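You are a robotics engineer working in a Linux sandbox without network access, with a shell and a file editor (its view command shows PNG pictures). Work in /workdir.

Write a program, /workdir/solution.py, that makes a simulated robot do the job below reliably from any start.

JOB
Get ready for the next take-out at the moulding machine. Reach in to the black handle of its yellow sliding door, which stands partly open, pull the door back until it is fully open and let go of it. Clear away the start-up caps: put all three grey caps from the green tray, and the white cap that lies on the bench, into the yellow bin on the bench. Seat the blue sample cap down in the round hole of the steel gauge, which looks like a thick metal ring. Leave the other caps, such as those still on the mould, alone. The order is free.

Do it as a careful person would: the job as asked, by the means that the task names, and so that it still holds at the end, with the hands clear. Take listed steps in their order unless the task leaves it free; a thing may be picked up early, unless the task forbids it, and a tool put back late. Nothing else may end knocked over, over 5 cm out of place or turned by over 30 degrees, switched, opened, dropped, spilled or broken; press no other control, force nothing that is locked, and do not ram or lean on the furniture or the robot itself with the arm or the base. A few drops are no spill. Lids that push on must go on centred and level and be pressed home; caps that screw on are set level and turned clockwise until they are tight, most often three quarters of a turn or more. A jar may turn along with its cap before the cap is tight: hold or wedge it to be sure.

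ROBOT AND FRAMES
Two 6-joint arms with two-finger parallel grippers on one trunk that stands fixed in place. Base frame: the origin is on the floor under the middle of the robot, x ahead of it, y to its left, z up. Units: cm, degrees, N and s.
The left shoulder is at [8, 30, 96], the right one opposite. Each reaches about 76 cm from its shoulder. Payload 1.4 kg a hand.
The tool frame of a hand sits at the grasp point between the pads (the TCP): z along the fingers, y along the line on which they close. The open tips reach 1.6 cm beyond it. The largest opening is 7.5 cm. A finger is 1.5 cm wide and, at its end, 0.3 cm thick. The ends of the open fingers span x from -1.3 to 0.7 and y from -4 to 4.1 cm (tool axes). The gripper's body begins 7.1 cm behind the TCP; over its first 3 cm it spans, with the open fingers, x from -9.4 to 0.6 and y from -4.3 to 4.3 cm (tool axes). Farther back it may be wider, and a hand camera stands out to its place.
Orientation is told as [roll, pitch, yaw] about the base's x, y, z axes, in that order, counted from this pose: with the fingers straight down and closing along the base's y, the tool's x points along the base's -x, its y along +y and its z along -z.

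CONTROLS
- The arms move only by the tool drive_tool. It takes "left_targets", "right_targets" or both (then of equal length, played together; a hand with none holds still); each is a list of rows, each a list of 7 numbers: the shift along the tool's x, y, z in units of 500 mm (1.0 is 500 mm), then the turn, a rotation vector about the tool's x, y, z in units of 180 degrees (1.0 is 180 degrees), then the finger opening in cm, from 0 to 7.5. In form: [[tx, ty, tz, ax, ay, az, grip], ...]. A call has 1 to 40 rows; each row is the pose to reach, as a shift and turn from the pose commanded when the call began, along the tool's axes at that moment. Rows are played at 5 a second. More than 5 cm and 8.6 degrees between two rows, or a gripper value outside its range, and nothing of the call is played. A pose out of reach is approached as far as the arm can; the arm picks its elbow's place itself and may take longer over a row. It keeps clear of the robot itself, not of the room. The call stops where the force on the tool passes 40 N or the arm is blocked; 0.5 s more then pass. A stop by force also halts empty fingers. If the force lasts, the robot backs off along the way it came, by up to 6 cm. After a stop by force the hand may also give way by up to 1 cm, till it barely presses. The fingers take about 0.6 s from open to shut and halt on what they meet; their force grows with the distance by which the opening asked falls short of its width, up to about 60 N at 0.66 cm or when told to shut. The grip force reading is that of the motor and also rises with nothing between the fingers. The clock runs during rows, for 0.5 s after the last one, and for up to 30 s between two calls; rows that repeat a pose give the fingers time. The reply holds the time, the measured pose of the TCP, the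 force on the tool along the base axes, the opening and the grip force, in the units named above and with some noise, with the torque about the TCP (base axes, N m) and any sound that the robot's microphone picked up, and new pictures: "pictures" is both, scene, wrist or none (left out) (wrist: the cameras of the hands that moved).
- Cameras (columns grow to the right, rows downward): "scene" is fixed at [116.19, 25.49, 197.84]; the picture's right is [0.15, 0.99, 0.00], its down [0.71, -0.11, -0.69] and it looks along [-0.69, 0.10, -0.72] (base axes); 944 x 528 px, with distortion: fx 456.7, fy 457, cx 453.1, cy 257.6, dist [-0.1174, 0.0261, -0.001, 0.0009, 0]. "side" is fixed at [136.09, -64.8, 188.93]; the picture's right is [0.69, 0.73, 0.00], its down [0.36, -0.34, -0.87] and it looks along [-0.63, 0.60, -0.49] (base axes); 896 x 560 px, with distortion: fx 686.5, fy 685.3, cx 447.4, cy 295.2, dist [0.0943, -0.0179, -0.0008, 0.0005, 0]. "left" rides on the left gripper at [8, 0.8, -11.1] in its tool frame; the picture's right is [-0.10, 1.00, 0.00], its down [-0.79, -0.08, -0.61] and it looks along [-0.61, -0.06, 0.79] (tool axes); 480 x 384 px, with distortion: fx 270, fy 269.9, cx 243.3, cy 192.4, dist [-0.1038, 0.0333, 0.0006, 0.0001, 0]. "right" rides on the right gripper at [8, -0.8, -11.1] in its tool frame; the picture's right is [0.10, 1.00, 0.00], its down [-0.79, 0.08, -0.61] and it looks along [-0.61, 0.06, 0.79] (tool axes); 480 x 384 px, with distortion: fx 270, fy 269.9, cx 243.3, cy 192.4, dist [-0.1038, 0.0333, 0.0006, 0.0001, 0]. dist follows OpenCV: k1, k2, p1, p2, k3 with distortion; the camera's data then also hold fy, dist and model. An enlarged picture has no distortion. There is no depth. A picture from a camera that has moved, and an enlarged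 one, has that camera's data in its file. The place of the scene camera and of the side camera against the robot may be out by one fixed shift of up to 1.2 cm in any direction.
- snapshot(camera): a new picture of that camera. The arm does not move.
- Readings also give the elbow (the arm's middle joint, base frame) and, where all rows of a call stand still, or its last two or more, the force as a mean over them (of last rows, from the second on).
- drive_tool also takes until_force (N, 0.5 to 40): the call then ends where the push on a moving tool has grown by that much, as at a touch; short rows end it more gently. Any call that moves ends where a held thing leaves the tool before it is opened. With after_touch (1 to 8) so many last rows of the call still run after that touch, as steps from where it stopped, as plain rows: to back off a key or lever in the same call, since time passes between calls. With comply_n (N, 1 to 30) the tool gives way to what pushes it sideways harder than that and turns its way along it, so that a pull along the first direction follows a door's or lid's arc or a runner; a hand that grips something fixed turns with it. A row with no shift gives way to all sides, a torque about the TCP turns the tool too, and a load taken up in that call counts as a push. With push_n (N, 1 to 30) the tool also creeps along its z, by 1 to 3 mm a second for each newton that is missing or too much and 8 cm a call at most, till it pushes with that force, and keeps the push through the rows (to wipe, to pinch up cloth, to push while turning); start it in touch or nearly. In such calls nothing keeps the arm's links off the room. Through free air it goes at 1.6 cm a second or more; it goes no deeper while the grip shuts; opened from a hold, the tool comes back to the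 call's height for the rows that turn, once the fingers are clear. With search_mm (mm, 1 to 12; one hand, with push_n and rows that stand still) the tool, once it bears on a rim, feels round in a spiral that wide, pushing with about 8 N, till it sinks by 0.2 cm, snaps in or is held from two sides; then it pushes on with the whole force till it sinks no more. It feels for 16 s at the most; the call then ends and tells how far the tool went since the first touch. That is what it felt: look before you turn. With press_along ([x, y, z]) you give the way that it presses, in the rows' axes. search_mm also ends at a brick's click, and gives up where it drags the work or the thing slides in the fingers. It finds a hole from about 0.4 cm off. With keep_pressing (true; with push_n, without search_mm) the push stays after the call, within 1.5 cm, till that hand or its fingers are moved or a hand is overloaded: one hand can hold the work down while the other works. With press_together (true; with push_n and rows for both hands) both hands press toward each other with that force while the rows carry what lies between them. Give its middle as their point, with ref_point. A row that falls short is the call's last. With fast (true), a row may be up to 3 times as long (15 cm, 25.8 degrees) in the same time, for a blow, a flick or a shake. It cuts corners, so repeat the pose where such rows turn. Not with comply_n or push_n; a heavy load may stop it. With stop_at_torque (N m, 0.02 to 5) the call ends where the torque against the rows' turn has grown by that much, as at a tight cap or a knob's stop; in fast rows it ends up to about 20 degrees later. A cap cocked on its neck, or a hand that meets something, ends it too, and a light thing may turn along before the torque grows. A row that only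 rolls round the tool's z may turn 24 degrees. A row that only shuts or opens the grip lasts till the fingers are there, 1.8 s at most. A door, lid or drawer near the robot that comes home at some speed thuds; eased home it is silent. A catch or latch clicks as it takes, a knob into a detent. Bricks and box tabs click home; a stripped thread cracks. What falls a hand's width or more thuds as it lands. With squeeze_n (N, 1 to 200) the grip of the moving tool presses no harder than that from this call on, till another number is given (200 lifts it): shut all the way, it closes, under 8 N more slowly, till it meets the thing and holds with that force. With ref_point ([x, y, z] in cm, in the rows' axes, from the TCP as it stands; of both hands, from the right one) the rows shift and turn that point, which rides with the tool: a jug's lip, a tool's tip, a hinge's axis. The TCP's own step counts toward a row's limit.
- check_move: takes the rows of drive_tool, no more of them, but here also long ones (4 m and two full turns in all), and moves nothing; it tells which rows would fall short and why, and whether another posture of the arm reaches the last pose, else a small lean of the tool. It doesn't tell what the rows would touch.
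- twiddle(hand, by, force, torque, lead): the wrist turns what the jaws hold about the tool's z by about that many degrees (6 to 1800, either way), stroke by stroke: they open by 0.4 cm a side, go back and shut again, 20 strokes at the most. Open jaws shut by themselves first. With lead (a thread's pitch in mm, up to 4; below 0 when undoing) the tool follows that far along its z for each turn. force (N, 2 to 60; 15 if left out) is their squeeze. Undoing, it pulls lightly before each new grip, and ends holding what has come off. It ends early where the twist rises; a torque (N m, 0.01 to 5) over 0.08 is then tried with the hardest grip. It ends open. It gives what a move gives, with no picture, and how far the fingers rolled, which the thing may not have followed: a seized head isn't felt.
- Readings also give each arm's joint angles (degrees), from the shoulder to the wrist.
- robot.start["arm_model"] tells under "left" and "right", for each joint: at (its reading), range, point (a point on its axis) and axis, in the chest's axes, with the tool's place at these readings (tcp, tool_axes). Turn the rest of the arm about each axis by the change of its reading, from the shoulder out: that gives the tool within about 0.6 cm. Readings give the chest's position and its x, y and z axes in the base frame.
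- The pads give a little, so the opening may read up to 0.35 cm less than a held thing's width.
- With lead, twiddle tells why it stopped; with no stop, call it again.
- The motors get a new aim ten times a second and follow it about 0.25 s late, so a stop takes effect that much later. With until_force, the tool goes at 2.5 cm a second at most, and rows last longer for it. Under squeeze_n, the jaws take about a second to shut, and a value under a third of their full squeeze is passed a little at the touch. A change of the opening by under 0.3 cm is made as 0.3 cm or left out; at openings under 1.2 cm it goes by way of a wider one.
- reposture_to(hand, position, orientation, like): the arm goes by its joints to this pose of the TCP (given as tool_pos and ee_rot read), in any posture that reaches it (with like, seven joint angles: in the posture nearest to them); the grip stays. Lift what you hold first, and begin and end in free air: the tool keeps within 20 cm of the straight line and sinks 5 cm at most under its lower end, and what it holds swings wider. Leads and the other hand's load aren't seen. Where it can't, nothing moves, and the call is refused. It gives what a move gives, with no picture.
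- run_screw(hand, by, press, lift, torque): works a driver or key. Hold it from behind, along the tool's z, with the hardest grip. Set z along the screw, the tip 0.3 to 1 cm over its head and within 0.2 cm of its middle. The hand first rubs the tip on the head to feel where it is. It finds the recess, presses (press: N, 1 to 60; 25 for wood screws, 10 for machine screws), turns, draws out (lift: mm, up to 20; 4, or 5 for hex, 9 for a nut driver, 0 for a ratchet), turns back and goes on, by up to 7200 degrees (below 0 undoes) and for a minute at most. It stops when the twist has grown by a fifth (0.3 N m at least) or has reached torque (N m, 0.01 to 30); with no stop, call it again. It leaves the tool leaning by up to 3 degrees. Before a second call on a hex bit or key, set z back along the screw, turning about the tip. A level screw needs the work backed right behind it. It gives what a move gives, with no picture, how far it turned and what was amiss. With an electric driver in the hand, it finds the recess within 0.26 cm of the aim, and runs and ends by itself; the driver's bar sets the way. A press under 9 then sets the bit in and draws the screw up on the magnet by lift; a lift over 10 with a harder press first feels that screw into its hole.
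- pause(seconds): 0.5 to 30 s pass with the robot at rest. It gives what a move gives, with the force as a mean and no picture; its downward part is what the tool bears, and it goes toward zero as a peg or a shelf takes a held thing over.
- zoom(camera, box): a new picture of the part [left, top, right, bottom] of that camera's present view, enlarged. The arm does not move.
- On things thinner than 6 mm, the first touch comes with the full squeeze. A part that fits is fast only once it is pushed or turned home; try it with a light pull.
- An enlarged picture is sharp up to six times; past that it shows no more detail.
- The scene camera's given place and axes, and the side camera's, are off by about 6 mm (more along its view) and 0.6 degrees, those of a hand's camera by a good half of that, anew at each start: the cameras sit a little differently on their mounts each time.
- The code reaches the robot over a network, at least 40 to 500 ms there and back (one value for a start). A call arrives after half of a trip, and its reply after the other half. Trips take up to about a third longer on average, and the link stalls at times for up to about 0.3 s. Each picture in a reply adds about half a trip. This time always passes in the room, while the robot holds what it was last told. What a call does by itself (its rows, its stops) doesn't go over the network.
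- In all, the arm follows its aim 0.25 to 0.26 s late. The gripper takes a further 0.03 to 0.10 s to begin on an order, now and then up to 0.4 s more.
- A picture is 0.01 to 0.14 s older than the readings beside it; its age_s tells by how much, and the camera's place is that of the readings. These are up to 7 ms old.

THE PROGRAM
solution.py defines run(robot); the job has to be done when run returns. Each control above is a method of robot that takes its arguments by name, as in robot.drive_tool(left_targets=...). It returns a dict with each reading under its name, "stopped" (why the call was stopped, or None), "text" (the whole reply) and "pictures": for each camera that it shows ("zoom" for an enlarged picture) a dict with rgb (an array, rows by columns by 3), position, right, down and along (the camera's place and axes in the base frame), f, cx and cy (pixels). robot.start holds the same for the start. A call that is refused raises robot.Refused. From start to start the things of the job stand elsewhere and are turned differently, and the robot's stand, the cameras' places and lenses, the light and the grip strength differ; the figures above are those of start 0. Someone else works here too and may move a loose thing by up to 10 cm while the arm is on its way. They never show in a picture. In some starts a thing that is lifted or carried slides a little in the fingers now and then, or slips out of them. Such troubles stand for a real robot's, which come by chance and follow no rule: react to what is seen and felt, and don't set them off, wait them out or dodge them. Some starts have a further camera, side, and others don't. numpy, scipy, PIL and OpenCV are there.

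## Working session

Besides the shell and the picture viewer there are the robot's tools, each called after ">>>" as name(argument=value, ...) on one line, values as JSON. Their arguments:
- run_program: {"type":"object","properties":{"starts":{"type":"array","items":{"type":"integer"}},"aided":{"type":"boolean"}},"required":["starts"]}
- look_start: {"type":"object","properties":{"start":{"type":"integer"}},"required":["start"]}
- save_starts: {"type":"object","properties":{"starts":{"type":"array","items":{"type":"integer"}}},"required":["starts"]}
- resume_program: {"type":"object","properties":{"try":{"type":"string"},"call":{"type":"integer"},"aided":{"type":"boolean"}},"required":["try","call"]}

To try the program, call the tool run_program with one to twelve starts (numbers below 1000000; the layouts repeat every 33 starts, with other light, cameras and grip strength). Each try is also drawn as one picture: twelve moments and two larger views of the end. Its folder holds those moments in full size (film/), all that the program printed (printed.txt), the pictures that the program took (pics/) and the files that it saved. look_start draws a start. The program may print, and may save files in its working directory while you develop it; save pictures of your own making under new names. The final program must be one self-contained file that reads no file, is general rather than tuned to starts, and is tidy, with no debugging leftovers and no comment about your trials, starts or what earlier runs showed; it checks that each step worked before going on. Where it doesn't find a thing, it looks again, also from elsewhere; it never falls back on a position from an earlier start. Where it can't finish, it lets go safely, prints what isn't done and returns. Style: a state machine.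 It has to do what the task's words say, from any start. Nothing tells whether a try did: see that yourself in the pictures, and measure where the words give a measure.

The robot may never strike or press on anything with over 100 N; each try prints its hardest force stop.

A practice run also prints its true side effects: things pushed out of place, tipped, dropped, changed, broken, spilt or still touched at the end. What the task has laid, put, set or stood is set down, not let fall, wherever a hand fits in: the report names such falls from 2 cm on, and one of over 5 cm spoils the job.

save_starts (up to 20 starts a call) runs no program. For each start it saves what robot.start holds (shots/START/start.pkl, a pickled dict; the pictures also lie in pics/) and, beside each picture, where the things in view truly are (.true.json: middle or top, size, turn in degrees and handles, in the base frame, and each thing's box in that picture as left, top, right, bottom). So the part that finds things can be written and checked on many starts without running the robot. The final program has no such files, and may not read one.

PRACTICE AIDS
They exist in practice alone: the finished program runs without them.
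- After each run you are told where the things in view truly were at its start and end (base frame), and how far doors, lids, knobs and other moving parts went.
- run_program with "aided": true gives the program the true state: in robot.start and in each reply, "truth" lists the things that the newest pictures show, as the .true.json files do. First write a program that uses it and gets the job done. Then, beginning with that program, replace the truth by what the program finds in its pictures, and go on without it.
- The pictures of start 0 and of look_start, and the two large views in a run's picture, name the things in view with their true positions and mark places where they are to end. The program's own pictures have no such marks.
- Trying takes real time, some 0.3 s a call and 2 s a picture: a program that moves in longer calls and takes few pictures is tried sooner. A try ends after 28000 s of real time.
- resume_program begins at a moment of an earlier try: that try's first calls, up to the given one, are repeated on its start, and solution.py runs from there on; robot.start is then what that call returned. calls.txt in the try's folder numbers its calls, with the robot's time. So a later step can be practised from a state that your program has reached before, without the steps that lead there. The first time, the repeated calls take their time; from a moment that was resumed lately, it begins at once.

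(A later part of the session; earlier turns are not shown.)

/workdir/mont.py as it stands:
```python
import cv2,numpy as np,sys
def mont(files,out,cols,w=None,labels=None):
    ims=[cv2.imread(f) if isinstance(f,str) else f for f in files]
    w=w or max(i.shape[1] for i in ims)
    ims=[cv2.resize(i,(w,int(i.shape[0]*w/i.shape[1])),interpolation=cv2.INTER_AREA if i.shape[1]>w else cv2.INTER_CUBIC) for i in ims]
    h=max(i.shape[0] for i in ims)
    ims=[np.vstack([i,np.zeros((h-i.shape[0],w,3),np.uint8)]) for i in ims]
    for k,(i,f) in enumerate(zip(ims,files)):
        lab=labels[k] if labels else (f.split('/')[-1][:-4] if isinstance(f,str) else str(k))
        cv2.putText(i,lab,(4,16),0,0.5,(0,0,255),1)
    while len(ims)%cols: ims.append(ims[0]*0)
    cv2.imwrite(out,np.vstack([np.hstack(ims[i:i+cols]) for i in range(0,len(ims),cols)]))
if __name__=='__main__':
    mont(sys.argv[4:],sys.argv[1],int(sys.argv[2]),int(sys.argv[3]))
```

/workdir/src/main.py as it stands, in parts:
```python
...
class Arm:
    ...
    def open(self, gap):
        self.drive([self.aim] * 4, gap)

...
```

```bash
cd /workdir && python3 - <<'E'
import pickle,numpy as np
log=pickle.load(open('runs/013_start0/log.pkl','rb'))
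for n in range(88,96):
    name,kw,r=log[n];print(n,name,r.get('time'),r.get('left_tool_pos'),r.get('left_ee_rot'),r.get('left_wrist_force'),np.round(np.array(kw['left_targets'][-1])*[50,50,50,180,180,180,1],2) if 'left_targets' in kw else '')
print(log[92][2]['text'][-700:])
E
cd runs/013_start0/ov; python3 /workdir/mont.py /workdir/v/b.png 3 480 009.jpg 016.jpg 038.jpg 074.jpg 087.jpg 089.jpg
```

```text
88 drive_tool 234.5 [58.69, 40.53, 79.86] [-2.3, -17.2, 12.9] [-6.0, -2.5, 1.2] [0.7  0.35 2.33 0.16 0.44 0.26 0.  ]
89 snapshot None None None None 
90 drive_tool 236.8 [58.86, 40.52, 79.28] [-2.4, -17.7, 12.9] [-4.9, -1.4, 0.1] [ 0.38 -0.06  0.68  0.08  0.16  0.38  0.  ]
91 drive_tool 237.8 [58.74, 40.52, 79.05] [-2.4, -17.7, 12.9] [-0.6, -0.5, -0.2] [-0.39  0.05 -0.54 -0.16 -0.7   0.04  0.  ]
92 drive_tool 256.4 [58.94, 40.63, 78.27] [-3.8, -26.4, 12.8] [1.7, -1.1, 11.1] [0. 0. 0. 0. 0. 0. 0.]
93 drive_tool 258.4 [58.69, 40.62, 78.0] [-5.5, -34.3, 13.3] [0.4, -0.9, 13.4] [ 0.16 -0.08  0.88  1.34 -8.45  0.44  0.  ]
94 drive_tool 262.4 [54.77, 40.35, 83.15] [-6.2, -34.1, 13.7] [0.8, -0.1, -2.2] [ -4.94  -0.61 -10.25   1.41  -8.7    0.21   0.  ]
95 drive_tool 264.6 [54.92, 39.7, 79.19] [-2.0, -15.9, 14.2] [-6.1, -1.0, 1.2] [ 3.39 -0.59  4.2  -4.33 19.44 -1.92  0.  ]
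p: 5.63
left_finger_force: 23.6
left_joint angles: [-12.5, 55.6, 0.0, 69.7, 28.3, 86.4, 0.3]
left_elbow: [29.2, 35.11, 110.9]
right_tool_pos: [27.72, -55.93, 117.2]
right_ee_rot: [-0.4, -50.0, -49.9]
right_wrist_force: [0.7, -0.9, 0.7]
right_mean force: [1.26, -0.92, 1.45]
right_wrist_torque: [-0.01, 0.02, 0.04]
right_finger_gap: 1.48
right_finger_force: 0.1
right_joint angles: [-49.9, -10.3, 0.0, 80.2, 60.1, 90.4, 0.0]
right_elbow: [4.3, -27.91, 122.0]
left joints allow a turn about the tool's z of: [120.0, -120.0]
the left tool went since the first touch: [0.04, -0.08, -0.16]
chest position: [-0.02, -0.01, 96.03]
chest axes: [[1.0, 0.0, 0.0003], [0.0, 1.0, 0.0002], [-0.0003, -0.0002, 1.0]]
```

```bash
cd /workdir && ls && wc -l parts/* && cat build.py && cat solution.py && cat src/rec.py
```

```text
build.py
fingers.pkl
mont.py
parts
pics
rows.npy
runs
shots
solution.py
src
start0
t.py
tab.py
v
  251 parts/1_geometry.py
  377 parts/2_vision.py
  104 parts/3_door.py
  278 parts/4_scene.py
  104 parts/5_arm.py
  265 parts/6_plan.py
  443 parts/7_job.py
 1822 total
import glob,sys
open('/workdir/src/main.py','w').write(''.join(open(f).read() for f in sorted(glob.glob('/workdir/parts/*.py'))))
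import sys; sys.path.insert(0,'/workdir/src')
from rec import traced
def run(robot): traced(robot)
import pickle,time,numpy as np,cv2,main
from main import *
class Rec:
    """development wrapper that records every call"""
    def __init__(s,robot): s.robot=robot;s.start=robot.start;s.Refused=robot.Refused;s.log=[('start',{},robot.start)];s.n=0;s.truth={};s.keep(robot.start);s.f=open('trace.txt','w');s.t=0
    def keep(s,r):
        if r.get('truth'): s.truth=r['truth']
    def __getattr__(s,name):
        def call(**kw):
            s.n+=1;r=getattr(s.robot,name)(**kw);s.log.append((name,kw,r));s.keep(r);s.t=r.get('time',s.t)
            if r.get('stopped') or 'push_n' in kw: s.say('   !',r.get('stopped'),r['text'][:r['text'].find('time')][:300].replace('\n',' '))
            return r
        return call
    def say(s,*a): print('%3d %5.0f'%(s.n,s.t),*a,file=s.f,flush=True)
    def save(s): pickle.dump(s.log,open('log.pkl','wb'))
def draw(view,sc,k=1):
    im=cv2.resize((view.image*(0.6+0.4*view.free[...,None])).astype(np.uint8)[...,::-1],None,fx=k,fy=k,interpolation=cv2.INTER_CUBIC)
    for t in sc.things+([sc.held] if sc.held else []):
        ok=visible_edges(view,t,sc.standing()) if t is not sc.held else t.shape.kinds==RIM
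        col=(255,0,255) if t.lost else (0,0,255) if t.seen else (0,200,255)
        if ok.any():
          for u in (view.project(carry(t.pose,t.shape.points[ok]))+.5)*k-.5: cv2.circle(im,tuple((u*8).astype(int).tolist()),8,col,-1,cv2.LINE_AA,3)
    return im
def angles(T):
    R=axes(T);return np.round([np.degrees(np.arctan2(-R[0,1],R[1,1])),np.degrees(np.arctan2(-R[2,0],-R[2,2])),np.degrees(np.arcsin(R[2,1]))]).astype(int).tolist()
def traced(robot,Base=None):
    import os;os.makedirs('ov',exist_ok=True)
    np.set_printoptions(precision=2,suppress=True,linewidth=200)
    rec=Rec(robot);job=(Base or Job)(rec);sc=job.scene;O=sc.observe
    def observe(view,focus=None):
        t=time.process_time();O(view,focus);cv2.imwrite('ov/%03d%s.jpg'%(rec.n,'' if rec.n else '_%d'%len(os.listdir('ov'))),draw(view,sc))
        tr=[np.array(x['centre']) for x in rec.truth if x['name'] in('ribbed cap','cup gauge','green cap tray','yellow regrind bin')]
        def d(th):
            e=min([(th.place-c)[:2] for c in tr],key=length,default=None)
            return '%s%s(%.1f,%.1f)'%(th.kind[:3],'*' if th is focus else '',*th.place[:2])+('' if e is None or th is not focus else 'err(%.2f,%.2f)'%tuple(e))
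        rec.say('   look',' '.join(d(th) for th in sc.things if th.seen),'| lost',[th.kind for th in sc.things if th.lost],'inbin',sc.most_in_bin,
            *(['held',sc.held.seen,np.round(carry(sc.held.own,MIDDLE)[0],2),'tilt %.0f'%tilt(sc.held.pose)] if sc.held else []))
    sc.observe=observe
    def wrap(name):
        f=getattr(job,name)
        def g(*a,**k):
            if name not in('release','take'):rec.say(name,job.side)
            else: rec.say('  ',name,job.side,place(job.hand),angles(job.hand),'gap',job.arm.gap,*([ 'cap z %.2f tilt %.0f'%(carry(job.hand@job.held,MIDDLE)[0,2],tilt(job.hand@job.held))] if sc.held else []))
            try: return f(*a,**k)
            except (Setback,robot.Refused) as e:
                if name not in('release','take'):rec.say('SETBACK',e,place(job.hand),'gap',job.arm.gap)
                raise
        g.__name__=name;setattr(job,name,g)
    for n in 'find_door recover inspect finish pick_start_up_cap pick_sample deliver set_aside offer_sample insert_sample check_sample press_sample grip_handle pull_door release'.split():
        if hasattr(job,n):wrap(n)
    t=time.time()
    try: job.run()
    finally: rec.say('end, real %.0f s cpu %.0f'%(time.time()-t,time.process_time()));rec.save()
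```

```bash
cd /workdir && cat parts/1_geometry* parts/5_arm*
```

```text
"""Get the moulding machine ready for the next take-out.

The robot pulls the sliding door fully open, sets the start-up caps down in the
yellow bin and seats the blue sample cap in the gauge.  One Kalman filter holds
the places of the things together with the errors of the hands and cameras, and
every picture updates it.  Grasps and ways are searched against a model of the
arm, and a state machine (class Job) runs the steps and checks each of them.

Units: cm, N and s; joint angles and headings in degrees, other turns in radians.
Poses are 4 x 4 matrices, and most functions take whole stacks of them.
"""
from collections import Counter
from functools import lru_cache
from itertools import combinations, product
from typing import NamedTuple

import cv2
import numpy as np
from scipy.spatial import ConvexHull
from scipy.spatial.transform import Rotation

SIDES = ("left", "right")
UP = np.array([0.0, 0.0, 1.0])
BENCH = 74.0                                # height of the bench top
WORK_AREA = (22.0, 88.0, -40.0, 72.0)       # x and y limits of where things are sought


# ----------------------------------------------------------------------------- poses

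def pose(position=(0, 0, 0), axes=np.eye(3)):
    position, axes = np.asarray(position, float), np.asarray(axes, float)
    T = np.zeros(np.broadcast_shapes(position.shape[:-1], axes.shape[:-2]) + (4, 4))
    T[..., :3, :3], T[..., :3, 3], T[..., 3, 3] = axes, position, 1
    return T


def place(T):
    return T[..., :3, 3]


def axes(T):
    return T[..., :3, :3]


def inverse(T):
    back = np.swapaxes(axes(T), -1, -2)
    return pose(-(back @ place(T)[..., None])[..., 0], back)


def carry(T, points):
    """Rows of points, taken from the frame T into its parent's frame."""
    return points @ np.swapaxes(axes(T), -1, -2) + place(T)[..., None, :]


def turn(vector):
    return Rotation.from_rotvec(vector).as_matrix()


def turn_between(A, B):
    """The rotation vector, in A's axes, that turns A into B."""
    return Rotation.from_matrix(np.swapaxes(axes(A), -1, -2) @ axes(B)).as_rotvec()


def spin(axis, degrees):
    """Rotation matrices about the x (0), y (1) or z (2) axis."""
    angle = np.radians(degrees)
    i, j = (axis + 1) % 3, (axis + 2) % 3
    R = np.zeros(np.shape(angle) + (3, 3))
    R[..., axis, axis], R[..., i, i], R[..., j, j] = 1, np.cos(angle), np.cos(angle)
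    R[..., j, i], R[..., i, j] = np.sin(angle), -np.sin(angle)
    return R


def shifted(T, by):
    return pose(place(T) + by, axes(T))


def between(A, B, shares):
    """Poses on the straight way from A to B."""
    shares = np.asarray(shares, float)[:, None]
    return pose(place(A) + shares * (place(B) - place(A)), axes(A) @ turn(shares * turn_between(A, B)))


def length(vectors):
    return np.linalg.norm(vectors, axis=-1)


def tilt(T):
    """How far a frame's z axis is from upright, in degrees."""
    return np.degrees(np.arccos(np.clip(T[..., 2, 2], -1, 1)))


# ----------------------------------------------------------------------------- the arm's build

FINGERS_DOWN = np.diag([-1.0, 1.0, -1.0])
SHOULDER = {"left": np.array([6.0, 30.0, 96.0]), "right": np.array([6.0, -30.0, 96.0])}
SHOULDER_OFFSET, UPPER_ARM, FOREARM, WRIST, HAND, HAND_OFFSET = 2.0, 26.40, 25.22, 7.40, 16.63, 4.40
FOREARM_BEND = 13.76
JOINT_LOW = np.array([-148.0, -88.0, 16.0, -86.0, -88.0, -118.0])
JOINT_HIGH = np.array([148.0, 118.0, 175.0, 86.0, 88.0, 118.0])
WIDEST = 7.5


def hand_axes(heading, lean):
    """Tool axes with a level closing line and the fingers leaning forward from straight down."""
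    return spin(2, heading) @ spin(1, -np.asarray(lean)) @ FINGERS_DOWN


def solve_arm(side, T):
    """Joint angles (base, shoulder, elbow, pitch, swing, roll) for tool poses; NaN out of reach."""
    wrist = place(T) - HAND * T[..., :3, 2] - HAND_OFFSET * T[..., :3, 0] - SHOULDER[side]
    base = np.degrees(np.arctan2(wrist[..., 1], wrist[..., 0]))
    R = spin(2, -base) @ axes(T)
    pitch = (np.degrees(np.arctan2(R[..., 0, 2], R[..., 2, 2])) + 70) % 360 - 70
    swing = np.degrees(np.arcsin(np.clip(R[..., 1, 2], -1, 1)))
    R = spin(1, -pitch) @ R
    roll = np.degrees(np.arctan2(-R[..., 0, 1], R[..., 0, 0]))
    out = length(wrist[..., :2]) - SHOULDER_OFFSET - WRIST * np.sin(np.radians(pitch))
    up = wrist[..., 2] - WRIST * np.cos(np.radians(pitch))
    cosine = (out ** 2 + up ** 2 - UPPER_ARM ** 2 - FOREARM ** 2) / (2 * UPPER_ARM * FOREARM)
    bend = np.arccos(np.where(np.abs(cosine) <= 1, cosine, np.nan))
    shoulder = np.degrees(np.arctan2(out, up) - np.arctan2(FOREARM * np.sin(bend), UPPER_ARM + FOREARM * np.cos(bend)))
    elbow = np.degrees(bend) + FOREARM_BEND
    return np.stack([base, shoulder, elbow, pitch - shoulder - elbow, swing, roll], -1)


def joint_room(q):
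    """Degrees left to the nearest joint limit; far below zero out of reach."""
    return np.nan_to_num(np.minimum(q - JOINT_LOW, JOINT_HIGH - q).min(-1), nan=-99.0)


def place_arm(side, q):
    """The tool pose, and the centres of balls that cover the links, for joint angles."""
    base, shoulder, elbow, pitch, swing, roll = np.moveaxis(q, -1, 0)
    plane = spin(2, base)

    def along(angle):
        return (plane @ spin(1, angle))[..., 2]

    root = SHOULDER[side] + SHOULDER_OFFSET * plane[..., 0]
    middle = root + UPPER_ARM * along(shoulder)
    knee = middle + 7.5 * along(shoulder + elbow - 55)
    wrist = middle + FOREARM * along(shoulder + elbow - FOREARM_BEND)
    hinge = wrist + WRIST * along(shoulder + elbow + pitch)
    R = plane @ spin(1, shoulder + elbow + pitch) @ spin(0, -swing) @ spin(2, roll)
    links = ((root, middle, 6), (knee, wrist, 6), (wrist, hinge, 2), (hinge, hinge + 6 * R[..., 2], 3))
    balls = [a + (b - a) * (k + 1) / n for a, b, n in links for k in range(n)] + [root, knee]
    balls.append(hinge - 5 * (plane @ spin(1, shoulder + elbow + pitch))[..., 0])
    return pose(hinge + HAND * R[..., 2] + HAND_OFFSET * R[..., 0], R), np.stack(balls, -2)


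LINK_RADIUS = np.array([4.5] * 13 + [4.0, 3.5, 3.5, 3.5] + [5.5, 4.5, 4.5])


def block(xs, ys, zs):
    return np.array([(x, y, z) for x in xs for y in ys for z in zs], float)


def hand_parts(gap, camera=False):
    """The gripper as convex pieces, each given by its corners in the tool frame."""
    g = gap / 2
    sections = [block((0.7, back), (g, g + thick), (z,)) for z, back, thick in
                ((1.6, -0.4, 0.25), (-1.0, -3.0, 0.67), (-3.2, -5.2, 1.56), (-4.8, -9.3, 2.25), (-6.0, -9.3, 2.4))]
    finger = [np.vstack(pair) for pair in zip(sections, sections[1:])]
    wide = max(g + 2.4, 4.6)
    parts = finger + [part * (1, -1, 1) for part in finger]
    parts += [block((0.7, -9.4), (-wide, wide), (-5.6, -7.0)), block((0.3, -9.4), (-4.6, 4.6), (-7.0, -8.3)),
              block((-1.5, -7.3), (-3.2, 3.2), (-8.3, -14.0))]
    if camera:
        parts += [block((7.0, 10.2), (-2.4, 2.4), (-10.3, -13.5)), block((-1.5, 7.0), (-1.3, 1.3), (-11.2, -12.6))]
    return parts


@lru_cache(maxsize=None)
def hand_points(gap):
    """Points spread over the gripper and its camera, for testing clearances."""
    points = np.vstack([part for part in hand_parts(gap, camera=True)] +
                       [np.linspace(a, b, int(length(b - a) / 0.4) + 2)
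                        for part in hand_parts(gap, camera=True) for a, b in combinations(part, 2)])
    cell = np.where(points[:, 2:] > -1.1, 0.5, np.where(points[:, 2:] > -6.1, 1.1, 1.8))
    return points[np.unique(np.c_[np.round(points / cell), cell], axis=0, return_index=True)[1]]


# ----------------------------------------------------------------------------- shapes of the things

RIM, FOOT, DARK, PAINT = range(4)


class Edges:
    """Points on the visible edges of a shape, each with its direction, outward normal, band width and kind."""

    def __init__(self, rows):
        rows = np.vstack(rows)
        self.points, self.tangents, self.normals = rows[:, 0:3], rows[:, 3:6], rows[:, 6:9]
        self.widths, self.kinds = rows[:, 9], rows[:, 10].astype(int)


class Vessel(Edges):
    """An open vessel with upright walls, whose plan is a rounded rectangle or a circle."""

    def __init__(self, half, corner, wall, height, floor, count, lines):
        self.half, self.corner, self.wall, self.height, self.floor = np.array(half), corner, wall, height, floor
        self.round = corner == half[0]
        self.plan, self.outward = self.outline(count)
        super().__init__([np.c_[self.plan - inset * self.outward + z * UP, np.cross(UP, self.outward), self.outward,
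                                np.tile((width, kind), (count, 1))] for inset, z, width, kind in lines])

    def outline(self, count):
        normals = spin(2, np.arange(0.5, 361))[..., 0]
        points = np.sign(normals) * np.r_[self.half - self.corner, 0] + self.corner * normals
        way = np.r_[0, np.cumsum(length(np.diff(points, axis=0)))]
        at = (np.arange(count) + 0.5) * way[-1] / count
        return [np.stack([np.interp(at, way, column) for column in table.T], 1) for table in (points, normals)]

    def beyond(self, points):
        """How far points lie outside the outer wall, seen from above."""
        x = np.abs(points[..., 0]) - (self.half[0] - self.corner)
        y = np.abs(points[..., 1]) - (self.half[1] - self.corner)
        return np.hypot(np.maximum(x, 0), np.maximum(y, 0)) + np.minimum(np.maximum(x, y), 0) - self.corner

    def aside(self, points):
        """Distance, seen from above, of points from the wall of a box or from the whole of a round thing."""
        beyond = self.beyond(points)
        return beyond if self.round else np.abs(beyond + self.wall / 2) - self.wall / 2

    def clearance(self, points):
        aside, above = self.aside(points), points[..., 2] - self.height
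        return np.hypot(np.maximum(aside, 0), np.maximum(above, 0)) + np.minimum(np.maximum(aside, above), 0)


CAP = Vessel((2.85, 2.85), 2.85, 0.2, 2.6, 0.15, 48, [(0.11, 2.6, 0.12, RIM), (0.03, 0.05, 0, FOOT)])
GAUGE = Vessel((4.6, 4.6), 4.6, 1.7, 2.0, 0.4, 56, [(0.06, 1.97, 0, RIM), (1.62, 1.97, 0, RIM), (0, 0.05, 0, FOOT)])
TRAY = Vessel((14.73, 10.76), 1.39, 0.6, 3.5, 0.4, 120, [(0.3, 3.5, 0.6, RIM)])
BIN = Vessel((10.18, 8.21), 1.35, 0.6, 10.0, 0.4, 96, [(0.3, 10.0, 0.6, RIM), (0.2, 0.1, 0, FOOT)])
CAP_POINTS = np.vstack([CAP.plan[::3], CAP.plan[::3] + CAP.height * UP, CAP.plan[::6] / 2])
MIDDLE = CAP.height / 2 * UP[None]


def finger_edges(gap):
    """The outlines of the two fingers as the hand's camera sees them."""
    g, rows = gap / 2, []
    depths = np.linspace(1.3, -4.6, 14)
    thickness = np.interp(-depths, (-1.5, -0.5, 1.0, 2.5, 4.0, 5.0), (0.235, 0.424, 0.669, 1.26, 1.9, 2.3))
    lines = [(np.c_[np.full(14, 0.7), g + thickness, depths], (0, 1, 0)),
             (np.linspace((-0.6, g - 0.063, 1.3), (-5.0, g + 0.261, -3.1), 14), (0, -1, 0)),
             (np.linspace((0.7, g + 0.12, 1.5), (0.7, g + 0.18, 1.5), 3), (0, 0, 1))]
    for points, normal in lines:
        tangents = np.gradient(points, axis=0)
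        row = np.c_[points, tangents / length(tangents)[:, None], np.tile((*normal, 0, DARK), (len(points), 1))]
        rows += [row, row * ((1, -1, 1) * 3 + (1, 1))]
    return Edges(rows)


# ----------------------------------------------------------------------------- driving an arm

FRICTION_LAG = np.array([0.15, 0.65, 0.48, 0.25, 0.35, 0.27])     # degrees by which each joint trails its aim


class Arm:
    """One arm: its readings, and moves along joint paths that make up for the joints' friction."""

    def __init__(self, robot, side):
        self.robot, self.side = robot, side
        self.read(robot.start)
        self.aim, self.aim_known, self.grip = self.pose, False, float(np.clip(self.gap, 0, WIDEST))
        self.lag, self.bias = FRICTION_LAG.copy(), np.zeros(6)

    def read(self, reply):
        self.reply, side = reply, self.side
        turned = Rotation.from_euler("xyz", reply[f"{side}_ee_rot"], degrees=True).as_matrix()
        self.pose = pose(reply[f"{side}_tool_pos"], turned @ FINGERS_DOWN)
        self.gap, self.force = reply[f"{side}_finger_gap"], np.array(reply[f"{side}_wrist_force"])
        read = reply[f"{side}_joint angles"]
        sign = -1 if side == "left" else 1
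        coarse = np.array([sign * read[0], read[1], read[3], read[4], sign * (90 - read[5]), sign * read[6]])
        fine = solve_arm(side, self.pose)
        self.joints = fine if np.abs(fine - coarse).max() < 0.5 else coarse

    def anchor(self):
        """In free air, command the present pose outright, so that the aim is known exactly again."""
        if not self.aim_known:
            reply, side, here = self.reply, self.side, self.pose
            try:
                self.read(self.robot.reposture_to(hand=side, position=list(reply[f"{side}_tool_pos"]),
                                                  orientation=list(reply[f"{side}_ee_rot"]),
                                                  like=list(reply[f"{side}_joint angles"])))
                self.aim, self.aim_known = here, True
            except self.robot.Refused:
                pass

    def drive(self, aims, grip=None, **options):
        """Play one row for each aim; tells whether all were played."""
        self.grip = self.grip if grip is None else grip
        for first in range(0, len(aims), 40):
            part = np.array(aims[first:first + 40])
            rows = np.c_[place(inverse(self.aim) @ part) / 50, turn_between(self.aim, part) / np.pi,
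                         np.full(len(part), self.grip)]
            self.read(self.robot.drive_tool(**{f"{self.side}_targets": rows.tolist()}, **options))
            if self.reply["stopped"]:
                self.aim, self.aim_known = self.pose, False
                return False
            self.aim = part[-1]
        return True

    def follow(self, legs, step=3.0, grip=None, free=True):
        """Go along legs (joint paths), easing in and out of each, by at most step cm a row."""
        path = [self.joints]
        for leg in legs:
            leg = np.vstack([path[-1], leg])
            poses = place_arm(self.side, leg)[0]
            way = np.r_[0, np.cumsum(np.maximum(length(np.diff(place(poses), axis=0)) / step,
                                                length(turn_between(poses[:-1], poses[1:])) / 0.1) + 1e-6)]
            shares = np.linspace(0, 1, int(1.3 * way[-1]) + 2)[1:]
            shares = (shares + shares ** 2 * (3 - 2 * shares)) / 2
            path += list(np.stack([np.interp(shares * way[-1], way, column) for column in leg.T], 1))
        sense, joints = np.zeros(6), []
        for before, after in zip(path, path[1:]):
            sense = np.clip(sense + (after - before) / 0.12, -1, 1)
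            joints.append(np.clip(after + self.bias + sense * self.lag, JOINT_LOW - 1, JOINT_HIGH + 1))
        aims = list(place_arm(self.side, np.array(joints))[0])
        ease = length(place(aims[0]) - place(self.aim)) / 4 + length(turn_between(self.aim, aims[0])) / 0.13
        aims = list(between(self.aim, aims[0], np.linspace(0, 1, int(ease) + 2)[1:-1])) + aims if ease > 1 else aims
        done = self.drive(aims + aims[-1:], grip)
        if done and free and self.aim_known:
            short = np.clip(path[-1] - self.joints, -0.5, 0.5) * (np.abs(sense) == 1)
            self.bias = np.clip(self.bias + 0.15 * short, -0.6, 0.6)
            self.lag = np.clip(self.lag + 0.15 * short * sense, 0.3 * FRICTION_LAG, 2 * FRICTION_LAG)
        return done

    def line(self, start, goal):
        """The joint path of a straight way between two poses, or None if it leaves the reach."""
        path = solve_arm(self.side, between(start, goal, np.linspace(0, 1, int(length(place(goal) - place(start))) + 3)[1:]))
        return path if joint_room(path).min() > -1 else None

    def go(self, goal, step=1.0, grip=None, free=True):
        """Go straight to a pose."""
        path = self.line(self.pose, goal)
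        return path is not None and self.follow([path], step, grip, free)

    def settle(self, goal, tolerance=0.15, tries=3):
        """Correct the last millimetres to a pose."""
        for _ in range(tries):
            if length(place(goal) - place(self.pose)) > tolerance:
                self.go(goal)

    def relax(self):
        """Take the aim back to where the hand is, so that it no longer presses on anything."""
        way = length(place(self.pose) - place(self.aim)) / 0.6 + length(turn_between(self.aim, self.pose)) / 0.03
        self.drive(list(between(self.aim, self.pose, np.linspace(0, 1, int(way) + 2)[1:])))

    def open(self, gap):
        self.drive([self.aim] * 4, gap)

    def shut(self, squeeze):
        self.drive([self.aim] * 5, 0.0, squeeze_n=squeeze)
```

```bash
cd /workdir && cat parts/7_job*
```

```text
# ----------------------------------------------------------------------------- the job

START_UP_CAPS = 4
TASKS = {"caps": "put the three grey caps and the white cap into the bin",
         "sample": "seat the blue cap in the gauge",
         "door": "pull the door fully open"}
PATIENCE = 9                            # setbacks after which a task is given up
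DOOR_LOOKOUTS = (((36, 26, 114), 42, 65), ((30, 28, 116), 65, 70), ((42, 22, 116), 30, 72))


class Setback(Exception):
    """A step did not work out."""


class Job:
    """The state machine.  Each state is a method that returns the next state, or None at the end."""

    def __init__(self, robot):
        self.robot = robot
        self.arms = {side: Arm(robot, side) for side in SIDES}
        self.scene = Scene(robot.start, self.arms)
        self.side, self.task, self.cap, self.grip, self.heading = "right", "door", None, None, 0.0
        self.done, self.setbacks = set(), Counter()
        self.delivered, self.inspections, self.relayed = 0, 0, set()

    def run(self):
        state = self.begin
        while state:
            try:
                state = state()
            except (Setback, self.robot.Refused) as trouble:
                print(f"Setback in {state.__name__}: {trouble}")
                self.setbacks[self.task] += 1
                if state == self.finish:
                    state = None
                else:
                    state = self.recover if self.setbacks[self.task] < PATIENCE + 4 else self.finish
        for task in TASKS:
            if task not in self.done:
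                print("Not done:", TASKS[task])

    # ------------------------------------------------------------------------- moving and looking

    @property
    def arm(self):
        return self.arms[self.side]

    @property
    def planner(self):
        return Planner(self.scene, self.side)

    @property
    def hand(self):
        return self.scene.hand(self.side)

    @property
    def held(self):
        """The pose of the cap in the hand, if there is one."""
        return self.scene.held.own if self.scene.held else None

    def travel(self, goal, opening=None, skip=()):
        """Take the hand to a pose along a clear way."""
        self.arm.anchor()
        legs = self.planner.route(goal, max(self.arm.gap, opening or 0), self.held, skip)
        if legs is None:
            raise Setback("no clear way")
        for leg in legs if self.scene.held else [None]:
            if not self.arm.follow(legs if leg is None else [leg], grip=opening):
                raise Setback("the arm was stopped on its way")
            self.check_hold()

    def slide(self, *poses, step=1.0):
        """Take the hand straight from pose to pose, close to things."""
        stops = [self.arm.pose] + [self.scene.reading_for(self.side, T) for T in poses]
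        lines = [self.arm.line(a, b) for a, b in zip(stops, stops[1:])]
        if any(line is None for line in lines):
            raise Setback("out of reach")
        if not self.arm.follow([np.vstack(lines)], step, free=False):
            raise Setback("the arm was stopped close to its goal")

    def rise(self, *heights):
        self.slide(*(self.planner.lifted(self.hand, height) for height in heights))

    def park(self):
        if np.abs(self.arm.joints - PARK[self.side]).max() > 5:
            self.travel(place_arm(self.side, PARK[self.side])[0] @ self.scene.hands[self.side].correction())

    def use(self, side):
        """Work with one arm, the other being out of the way."""
        if side != self.side:
            self.park()
            self.side = side

    def view(self):
        return self.scene.view(self.side, self.robot.snapshot(camera=self.side)["pictures"][self.side])

    def look(self, focus=None):
        self.scene.observe(self.view(), focus)

    def look_at(self, thing, distance=27.0):
        """Look at a thing from above, and from other sides if it does not show; tells whether it is seen."""
        for aside in (0, 35, -35):
            goal = self.planner.lookout(thing.place + thing.shape.height / 2 * UP, self.arm.gap, self.held, distance, aside)
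            if goal is not None:
                self.travel(goal)
                self.look(thing)
                if thing.seen or thing.lost:
                    break
        return thing.seen

    def survey(self):
        """Look at the bench with the fixed cameras."""
        x0, x1, y0, y1 = WORK_AREA
        corners = block((x0, x1), (y0, min(y1, self.scene.door.wall)), (BENCH, BENCH + BIN.height))
        for name, picture in self.robot.start["pictures"].items():
            if name not in SIDES:
                pixels = np.clip(View(picture, self.scene.cameras[name]).project(corners), 0, picture["rgb"].shape[1::-1])
                box = np.r_[pixels.min(0), pixels.max(0)].astype(int).tolist()
                self.scene.observe(self.scene.view(name, self.robot.zoom(camera=name, box=box)["pictures"]["zoom"]))

    def seek(self, find, name):
        """What find() gives, after looking with the fixed cameras and then all over the bench if it gives nothing."""
        if not find():
            self.park()
            self.survey()
        spots = [np.array([x, y, BENCH]) for y in (52, 32, 12, -6, -24) for x in (38, 62) if y < self.scene.door.wall - 5]
        for spot in spots:
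            if find():
                break
            if not self.scene.held:
                self.use("left" if spot[1] > 0 else "right")
            if (goal := self.planner.lookout(spot, self.arm.gap, self.held, 33.0)) is not None:
                self.travel(goal)
                self.look()
        if not find():
            self.setbacks[self.task] += PATIENCE // 3
            raise Setback(f"{name} is not to be seen")
        return find()

    def known(self, kind):
        return self.seek(lambda: self.scene.one(kind), f"the {kind}")

    def check_hold(self):
        """Make sure that a cap in the hand is still there."""
        if self.scene.held and not self.grip.gaps[0] < self.arm.gap < self.grip.gaps[1]:
            self.cap = self.scene.let_go(self.side)
            self.cap.fallen = True
            raise Setback("the cap has slipped from the fingers")

    def release(self):
        self.check_hold()
        self.arm.open(self.grip.released)
        return self.scene.let_go(self.side)

    # ------------------------------------------------------------------------- states: the whole

    def begin(self):
        for name, picture in sorted(self.robot.start["pictures"].items(), key=lambda item: item[0] in SIDES):
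            self.scene.observe(self.scene.view(name, picture))
        return self.find_door

    def find_door(self):
        """The door also tells where the machine is, so it is sought first."""
        self.use("left")
        for at, heading, lean in DOOR_LOOKOUTS:
            self.travel(pose(at, hand_axes(heading, lean)))
            if self.scene.door.observe(self.view()):
                for thing in self.scene.things:
                    thing.lost |= thing.place[1] > self.scene.door.wall - 2
                return self.choose
        raise Setback("the door is not to be seen")

    def choose(self):
        if not self.scene.door.found:
            return self.find_door if self.setbacks["door"] < 3 else self.finish
        for self.task, state in zip(TASKS, (self.pick_start_up_cap, self.pick_sample, self.grip_handle)):
            if self.task not in self.done and self.setbacks[self.task] < PATIENCE:
                return state
        return self.inspect

    def recover(self):
        """Get clear of whatever the hand is close to, and go on."""
        self.arm.relax()
        if self.task == "door" and self.scene.door.found:
            self.leave_handle()
        elif not self.scene.held and self.arm.grip < PINCHES[0].opening:
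            self.arm.open(min(self.arm.gap + 1.5, WIDEST))
        if self.hand[2, 3] < BENCH + BIN.height + 3:
            self.rise(2.0, min(BENCH + BIN.height + 4 - self.hand[2, 3], 11.0) + 1)
        self.check_hold()
        if not self.scene.held:
            return self.choose
        if self.setbacks[self.task] >= PATIENCE:
            return self.set_aside
        return self.deliver if self.task == "caps" else self.offer_sample

    def inspect(self):
        """Make sure that the work on the bench still holds."""
        self.park()
        self.survey()
        self.inspections += 1
        before, gauge, blue = set(self.done), self.scene.one("gauge"), self.scene.one("blue")
        if gauge and blue and not gauge.holds(blue.place, -3.0):
            self.done.discard("sample")
        if self.scene.most_in_bin < START_UP_CAPS and any(cap.sightings > 1 for cap in self.scene.all("plain")):
            self.done.discard("caps")
            self.delivered = min(self.delivered, START_UP_CAPS - 1)
        return self.choose if self.done != before and self.inspections < 3 else self.finish

    def finish(self):
        if self.scene.held or self.arm.grip < 0.5:
            self.arm.open(min(self.arm.gap + 1.5, WIDEST))
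            self.scene.held = None
        self.park()

    # ------------------------------------------------------------------------- states: taking a cap

    def next_cap(self):
        """The start-up cap to take next: the surest, and of those the one that stands most freely."""
        tray = self.scene.one("tray") or self.scene.one("bin")
        return min(self.scene.all("plain"), default=None,
                   key=lambda cap: (cap.sightings < 2 and not cap.fallen, length(cap.place - tray.place)))

    def pick_start_up_cap(self):
        self.known("bin")
        if self.cap and self.cap.fallen and self.cap.kind == "plain" and not self.cap.lost and not self.cap.seen:
            self.cap.lost = not self.look_at(self.cap, 32.0)
        if max(self.delivered, self.scene.most_in_bin) >= START_UP_CAPS:
            self.done.add("caps")
            return self.choose
        self.cap = self.seek(lambda: self.scene.most_in_bin >= START_UP_CAPS or self.next_cap(), "a start-up cap")
        if self.cap is True:
            self.cap = None
            return self.choose
        options = []
        grips = [CLASP] + PINCHES if self.cap.fallen else PINCHES
        for side in sorted(SIDES, key=lambda side: length(SHOULDER[side] - self.cap.place) - 8 * (side == self.side)):
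            planner = Planner(self.scene, side)
            for wish, grip in product(((15.0, 0.3), (38.0, 2.0)), grips):
                cost, heading, lean = planner.grasp(self.cap, grip, *wish)
                if cost < 45 and not (options and min(options)[0] < 7):
                    drop = planner.drop(inverse(grip.pose(np.zeros(3), heading, lean)), grip.released)[0]
                    blind = 40 * (self.cap.fallen and grip is not CLASP)
                    options.append((cost + min(drop, 55 - lean / 8) + blind, side, grip, (lean, 2.0)))
        if not options:
            self.cap.lost = self.cap.sightings < 2 or not self.look_at(self.cap)
            raise Setback("no grasp for the cap")
        _, side, self.grip, wish = min(options)
        self.use(side)
        self.take(wish)
        return self.deliver

    def pick_sample(self):
        gauge, self.cap, self.grip = self.known("gauge"), self.known("blue"), HIGH_CLASP
        self.use(min(SIDES, key=lambda side: length(SHOULDER[side] - gauge.place)))
        if gauge.holds(self.cap.place, -2.6):
            return self.check_sample
        self.take((15.0, 0.3, gauge))
        return self.offer_sample

    def take(self, wish):
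        """Grasp the chosen cap, looking again at each step nearer, and lift it."""
        cap, grip, planned = self.cap, self.grip, None
        if not self.look_at(cap):
            cap.lost = True
            raise Setback("the cap is no longer at its place")
        for _ in range(4):
            if planned is not None and length(cap.place - planned) < 1.0:
                break
            planned = cap.place
            cost, heading, lean = self.planner.grasp(cap, grip, *wish)
            if cost > 50:
                raise Setback("no grasp for the cap where it is now")
            self.travel(self.planner.lifted(grip.pose(cap.place, heading, lean), 4.5), grip.opening)
            self.look(cap)
            if not cap.seen and not self.look_at(cap):
                raise Setback("the cap is no longer at its place")
        goal = grip.pose(cap.place, heading, lean)
        self.slide(self.planner.lifted(goal, 2.5), goal, step=0.7)
        self.arm.settle(self.scene.reading_for(self.side, goal), 0.15, 2)
        if self.hand[2, 3] - goal[2, 3] > 0.5:
            cap.fallen = True
            raise Setback("the fingers do not get down beside the cap")
        self.arm.shut(grip.squeeze)
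        if not grip.gaps[0] < self.arm.gap < grip.gaps[1]:
            raise Setback("the fingers have missed the cap")
        self.scene.take(cap, self.side, grip.aside)
        self.rise(2.0, 4.5)
        self.check_hold()

    # ------------------------------------------------------------------------- states: clearing caps away

    def deliver(self):
        box = self.known("bin")
        if self.scene.held not in self.relayed and self.other_arm_is_better():
            return self.set_aside
        if not self.look_at(box, 30.0):
            raise Setback("the bin is no longer at its place")
        for _ in range(3):
            planned, held = box.pose, self.held
            cost, goal = self.planner.drop(held, self.grip.released)
            if cost > 150:
                raise Setback("no way into the bin")
            self.travel(self.planner.lifted(goal, SHAFT[-1]))
            self.look(box)
            if box.lost:
                raise Setback("the bin is no longer at its place")
            if length(carry(box.pose, BIN.plan) - carry(planned, BIN.plan)).max() + length(place(self.held - held)) < 0.8:
                break
        goal = box.pose @ inverse(planned) @ goal
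        self.slide(*(self.planner.lifted(goal, height) for height in SHAFT[-2::-1]))
        self.arm.settle(self.scene.reading_for(self.side, goal), 0.25, 1)
        if self.hand[2, 3] - goal[2, 3] > 1.0:
            raise Setback("the hand does not get down into the bin")
        cap = self.release()
        self.scene.leave_in_bin(cap, cap.place)
        self.delivered += 1
        self.rise(*SHAFT[1:])
        self.look()
        return self.choose

    def other_arm_is_better(self):
        """Whether this arm can hardly set a cap down in the bin, while the other one can."""
        own = self.planner.drop(self.held, self.grip.released)[0]
        other = Planner(self.scene, self.planner.other)
        return own > 45 and any(other.drop(inverse(grip.pose(np.zeros(3), 0, 38)), grip.released)[0] < own - 15
                                for grip in PINCHES)

    def set_aside(self):
        """Stand the cap where the other arm can take it over."""
        self.relayed.add(self.scene.held)
        for _ in range(2):
            goal = self.planner.relay(self.held, self.grip.released)
            if goal is None:
                raise Setback("no place to stand the cap")
            self.travel(self.planner.lifted(goal, 6.0))
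            self.look()
            if self.planner.room(goal[None], self.grip.released, self.held)[0] > 0.5:
                break
        self.slide(self.planner.lifted(goal, 3.0), goal, step=0.7)
        self.release()
        self.rise(2.5, 5.0)
        return self.choose

    # ------------------------------------------------------------------------- states: the sample cap

    def over_gauge(self, height, heading):
        """The hand's pose that holds the cap level and centred, its underside so far over the gauge's top."""
        return pose(self.scene.one("gauge").place + (GAUGE.height + height) * UP, spin(2, heading)) @ inverse(self.held)

    def offer_sample(self):
        gauge = self.known("gauge")
        if not self.look_at(gauge, 22.0):
            raise Setback("the gauge is no longer at its place")
        for _ in range(3):
            planned, self.heading = gauge.place, self.planner.seat(self.held)
            self.travel(self.planner.lifted(self.over_gauge(0.0, self.heading), 2.5))
            self.look(gauge)
            if not gauge.seen:
                raise Setback("the gauge is no longer at its place")
            if length(gauge.place - planned) < 1.5:
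                break
        return self.insert_sample

    def insert_sample(self):
        gauge = self.scene.one("gauge")
        self.slide(self.over_gauge(0.7, self.heading), step=0.5)
        self.look(gauge)
        self.check_hold()
        if not (gauge.seen and self.scene.held.seen):
            raise Setback("the cap and the gauge are not both to be seen")
        goal = self.over_gauge(0.15, self.heading)
        self.slide(goal, step=0.3)
        self.arm.settle(self.scene.reading_for(self.side, goal), 0.1, 2)
        self.arm.drive([self.arm.aim] * 3, push_n=8, search_mm=4, press_along=(-UP @ axes(self.arm.aim)).tolist())
        self.check_hold()
        if (self.hand @ self.held)[2, 3] > BENCH + GAUGE.height - 0.7:
            raise Setback("the cap does not go into the hole")
        self.release()
        self.arm.relax()
        self.rise(2.0, 5.0)
        return self.check_sample

    def check_sample(self):
        gauge = self.known("gauge")
        if not self.look_at(gauge, 20.0):
            raise Setback("the gauge is no longer at its place")
        self.done.add("sample")
        return self.choose

    # ------------------------------------------------------------------------- states: the door

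    def grip_handle(self):
        self.use("left")
        door, goal = self.scene.door, self.planner.pull()
        if goal is None:
            raise Setback("the arm cannot follow the door")
        on_door = inverse(door.pose) @ goal
        for back in (17.0, 8.0):
            self.travel(pose(door.place) @ on_door @ pose((0, 0, -back)), 6.5)
            if not door.observe(self.view()):
                door.found = False
                raise Setback("the handle is not to be seen")
        goal = pose(door.place) @ on_door
        self.slide(goal @ pose((0, 0, -4.0)), goal)
        self.arm.settle(self.scene.reading_for(self.side, goal), 0.25, 1)
        self.arm.shut(40.0)
        if not 2.4 < self.arm.gap < 3.9:
            raise Setback("the fingers have missed the handle")
        return self.pull_door

    def pull_door(self):
        """Pull in short steps until the hand no longer follows and the force has risen."""
        arm, door = self.arm, self.scene.door
        start, handle, stalls = arm.pose[0, 3], door.place, 0
        while stalls < 2:
            before = arm.pose[0, 3]
            played = arm.drive([shifted(arm.aim, (-0.4 * k, 0, 0)) for k in (1, 2, 3)])
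            door.reset(pose(handle + (arm.pose[0, 3] - start, 0, 0)), 1.0)
            if not 2.4 < arm.gap < 3.9:
                raise Setback("the handle has slipped from the fingers")
            if start - arm.aim[0, 3] > DOOR_TRAVEL + 12:
                raise Setback("the door has not come to its stop")
            stalled = before - arm.pose[0, 3] < 0.4 and arm.force[0] > 20
            stalls = stalls + 1 if stalled else 0 if played else 2
        arm.relax()
        stop = self.hand[0, 3]
        self.leave_handle()
        if not door.observe(self.view()) or door.place[0] > stop + 1.5:
            raise Setback("the door has not stayed at its stop")
        self.done.add("door")
        return self.choose

    def leave_handle(self):
        if length(place(self.hand)[:2] - self.scene.door.place[:2]) < 5:
            self.arm.open(6.5)
            self.slide(self.hand @ pose((0, 0, -3.0)), self.hand @ pose((0, 0, -6.5)))


def run(robot):
    Job(robot).run()
```

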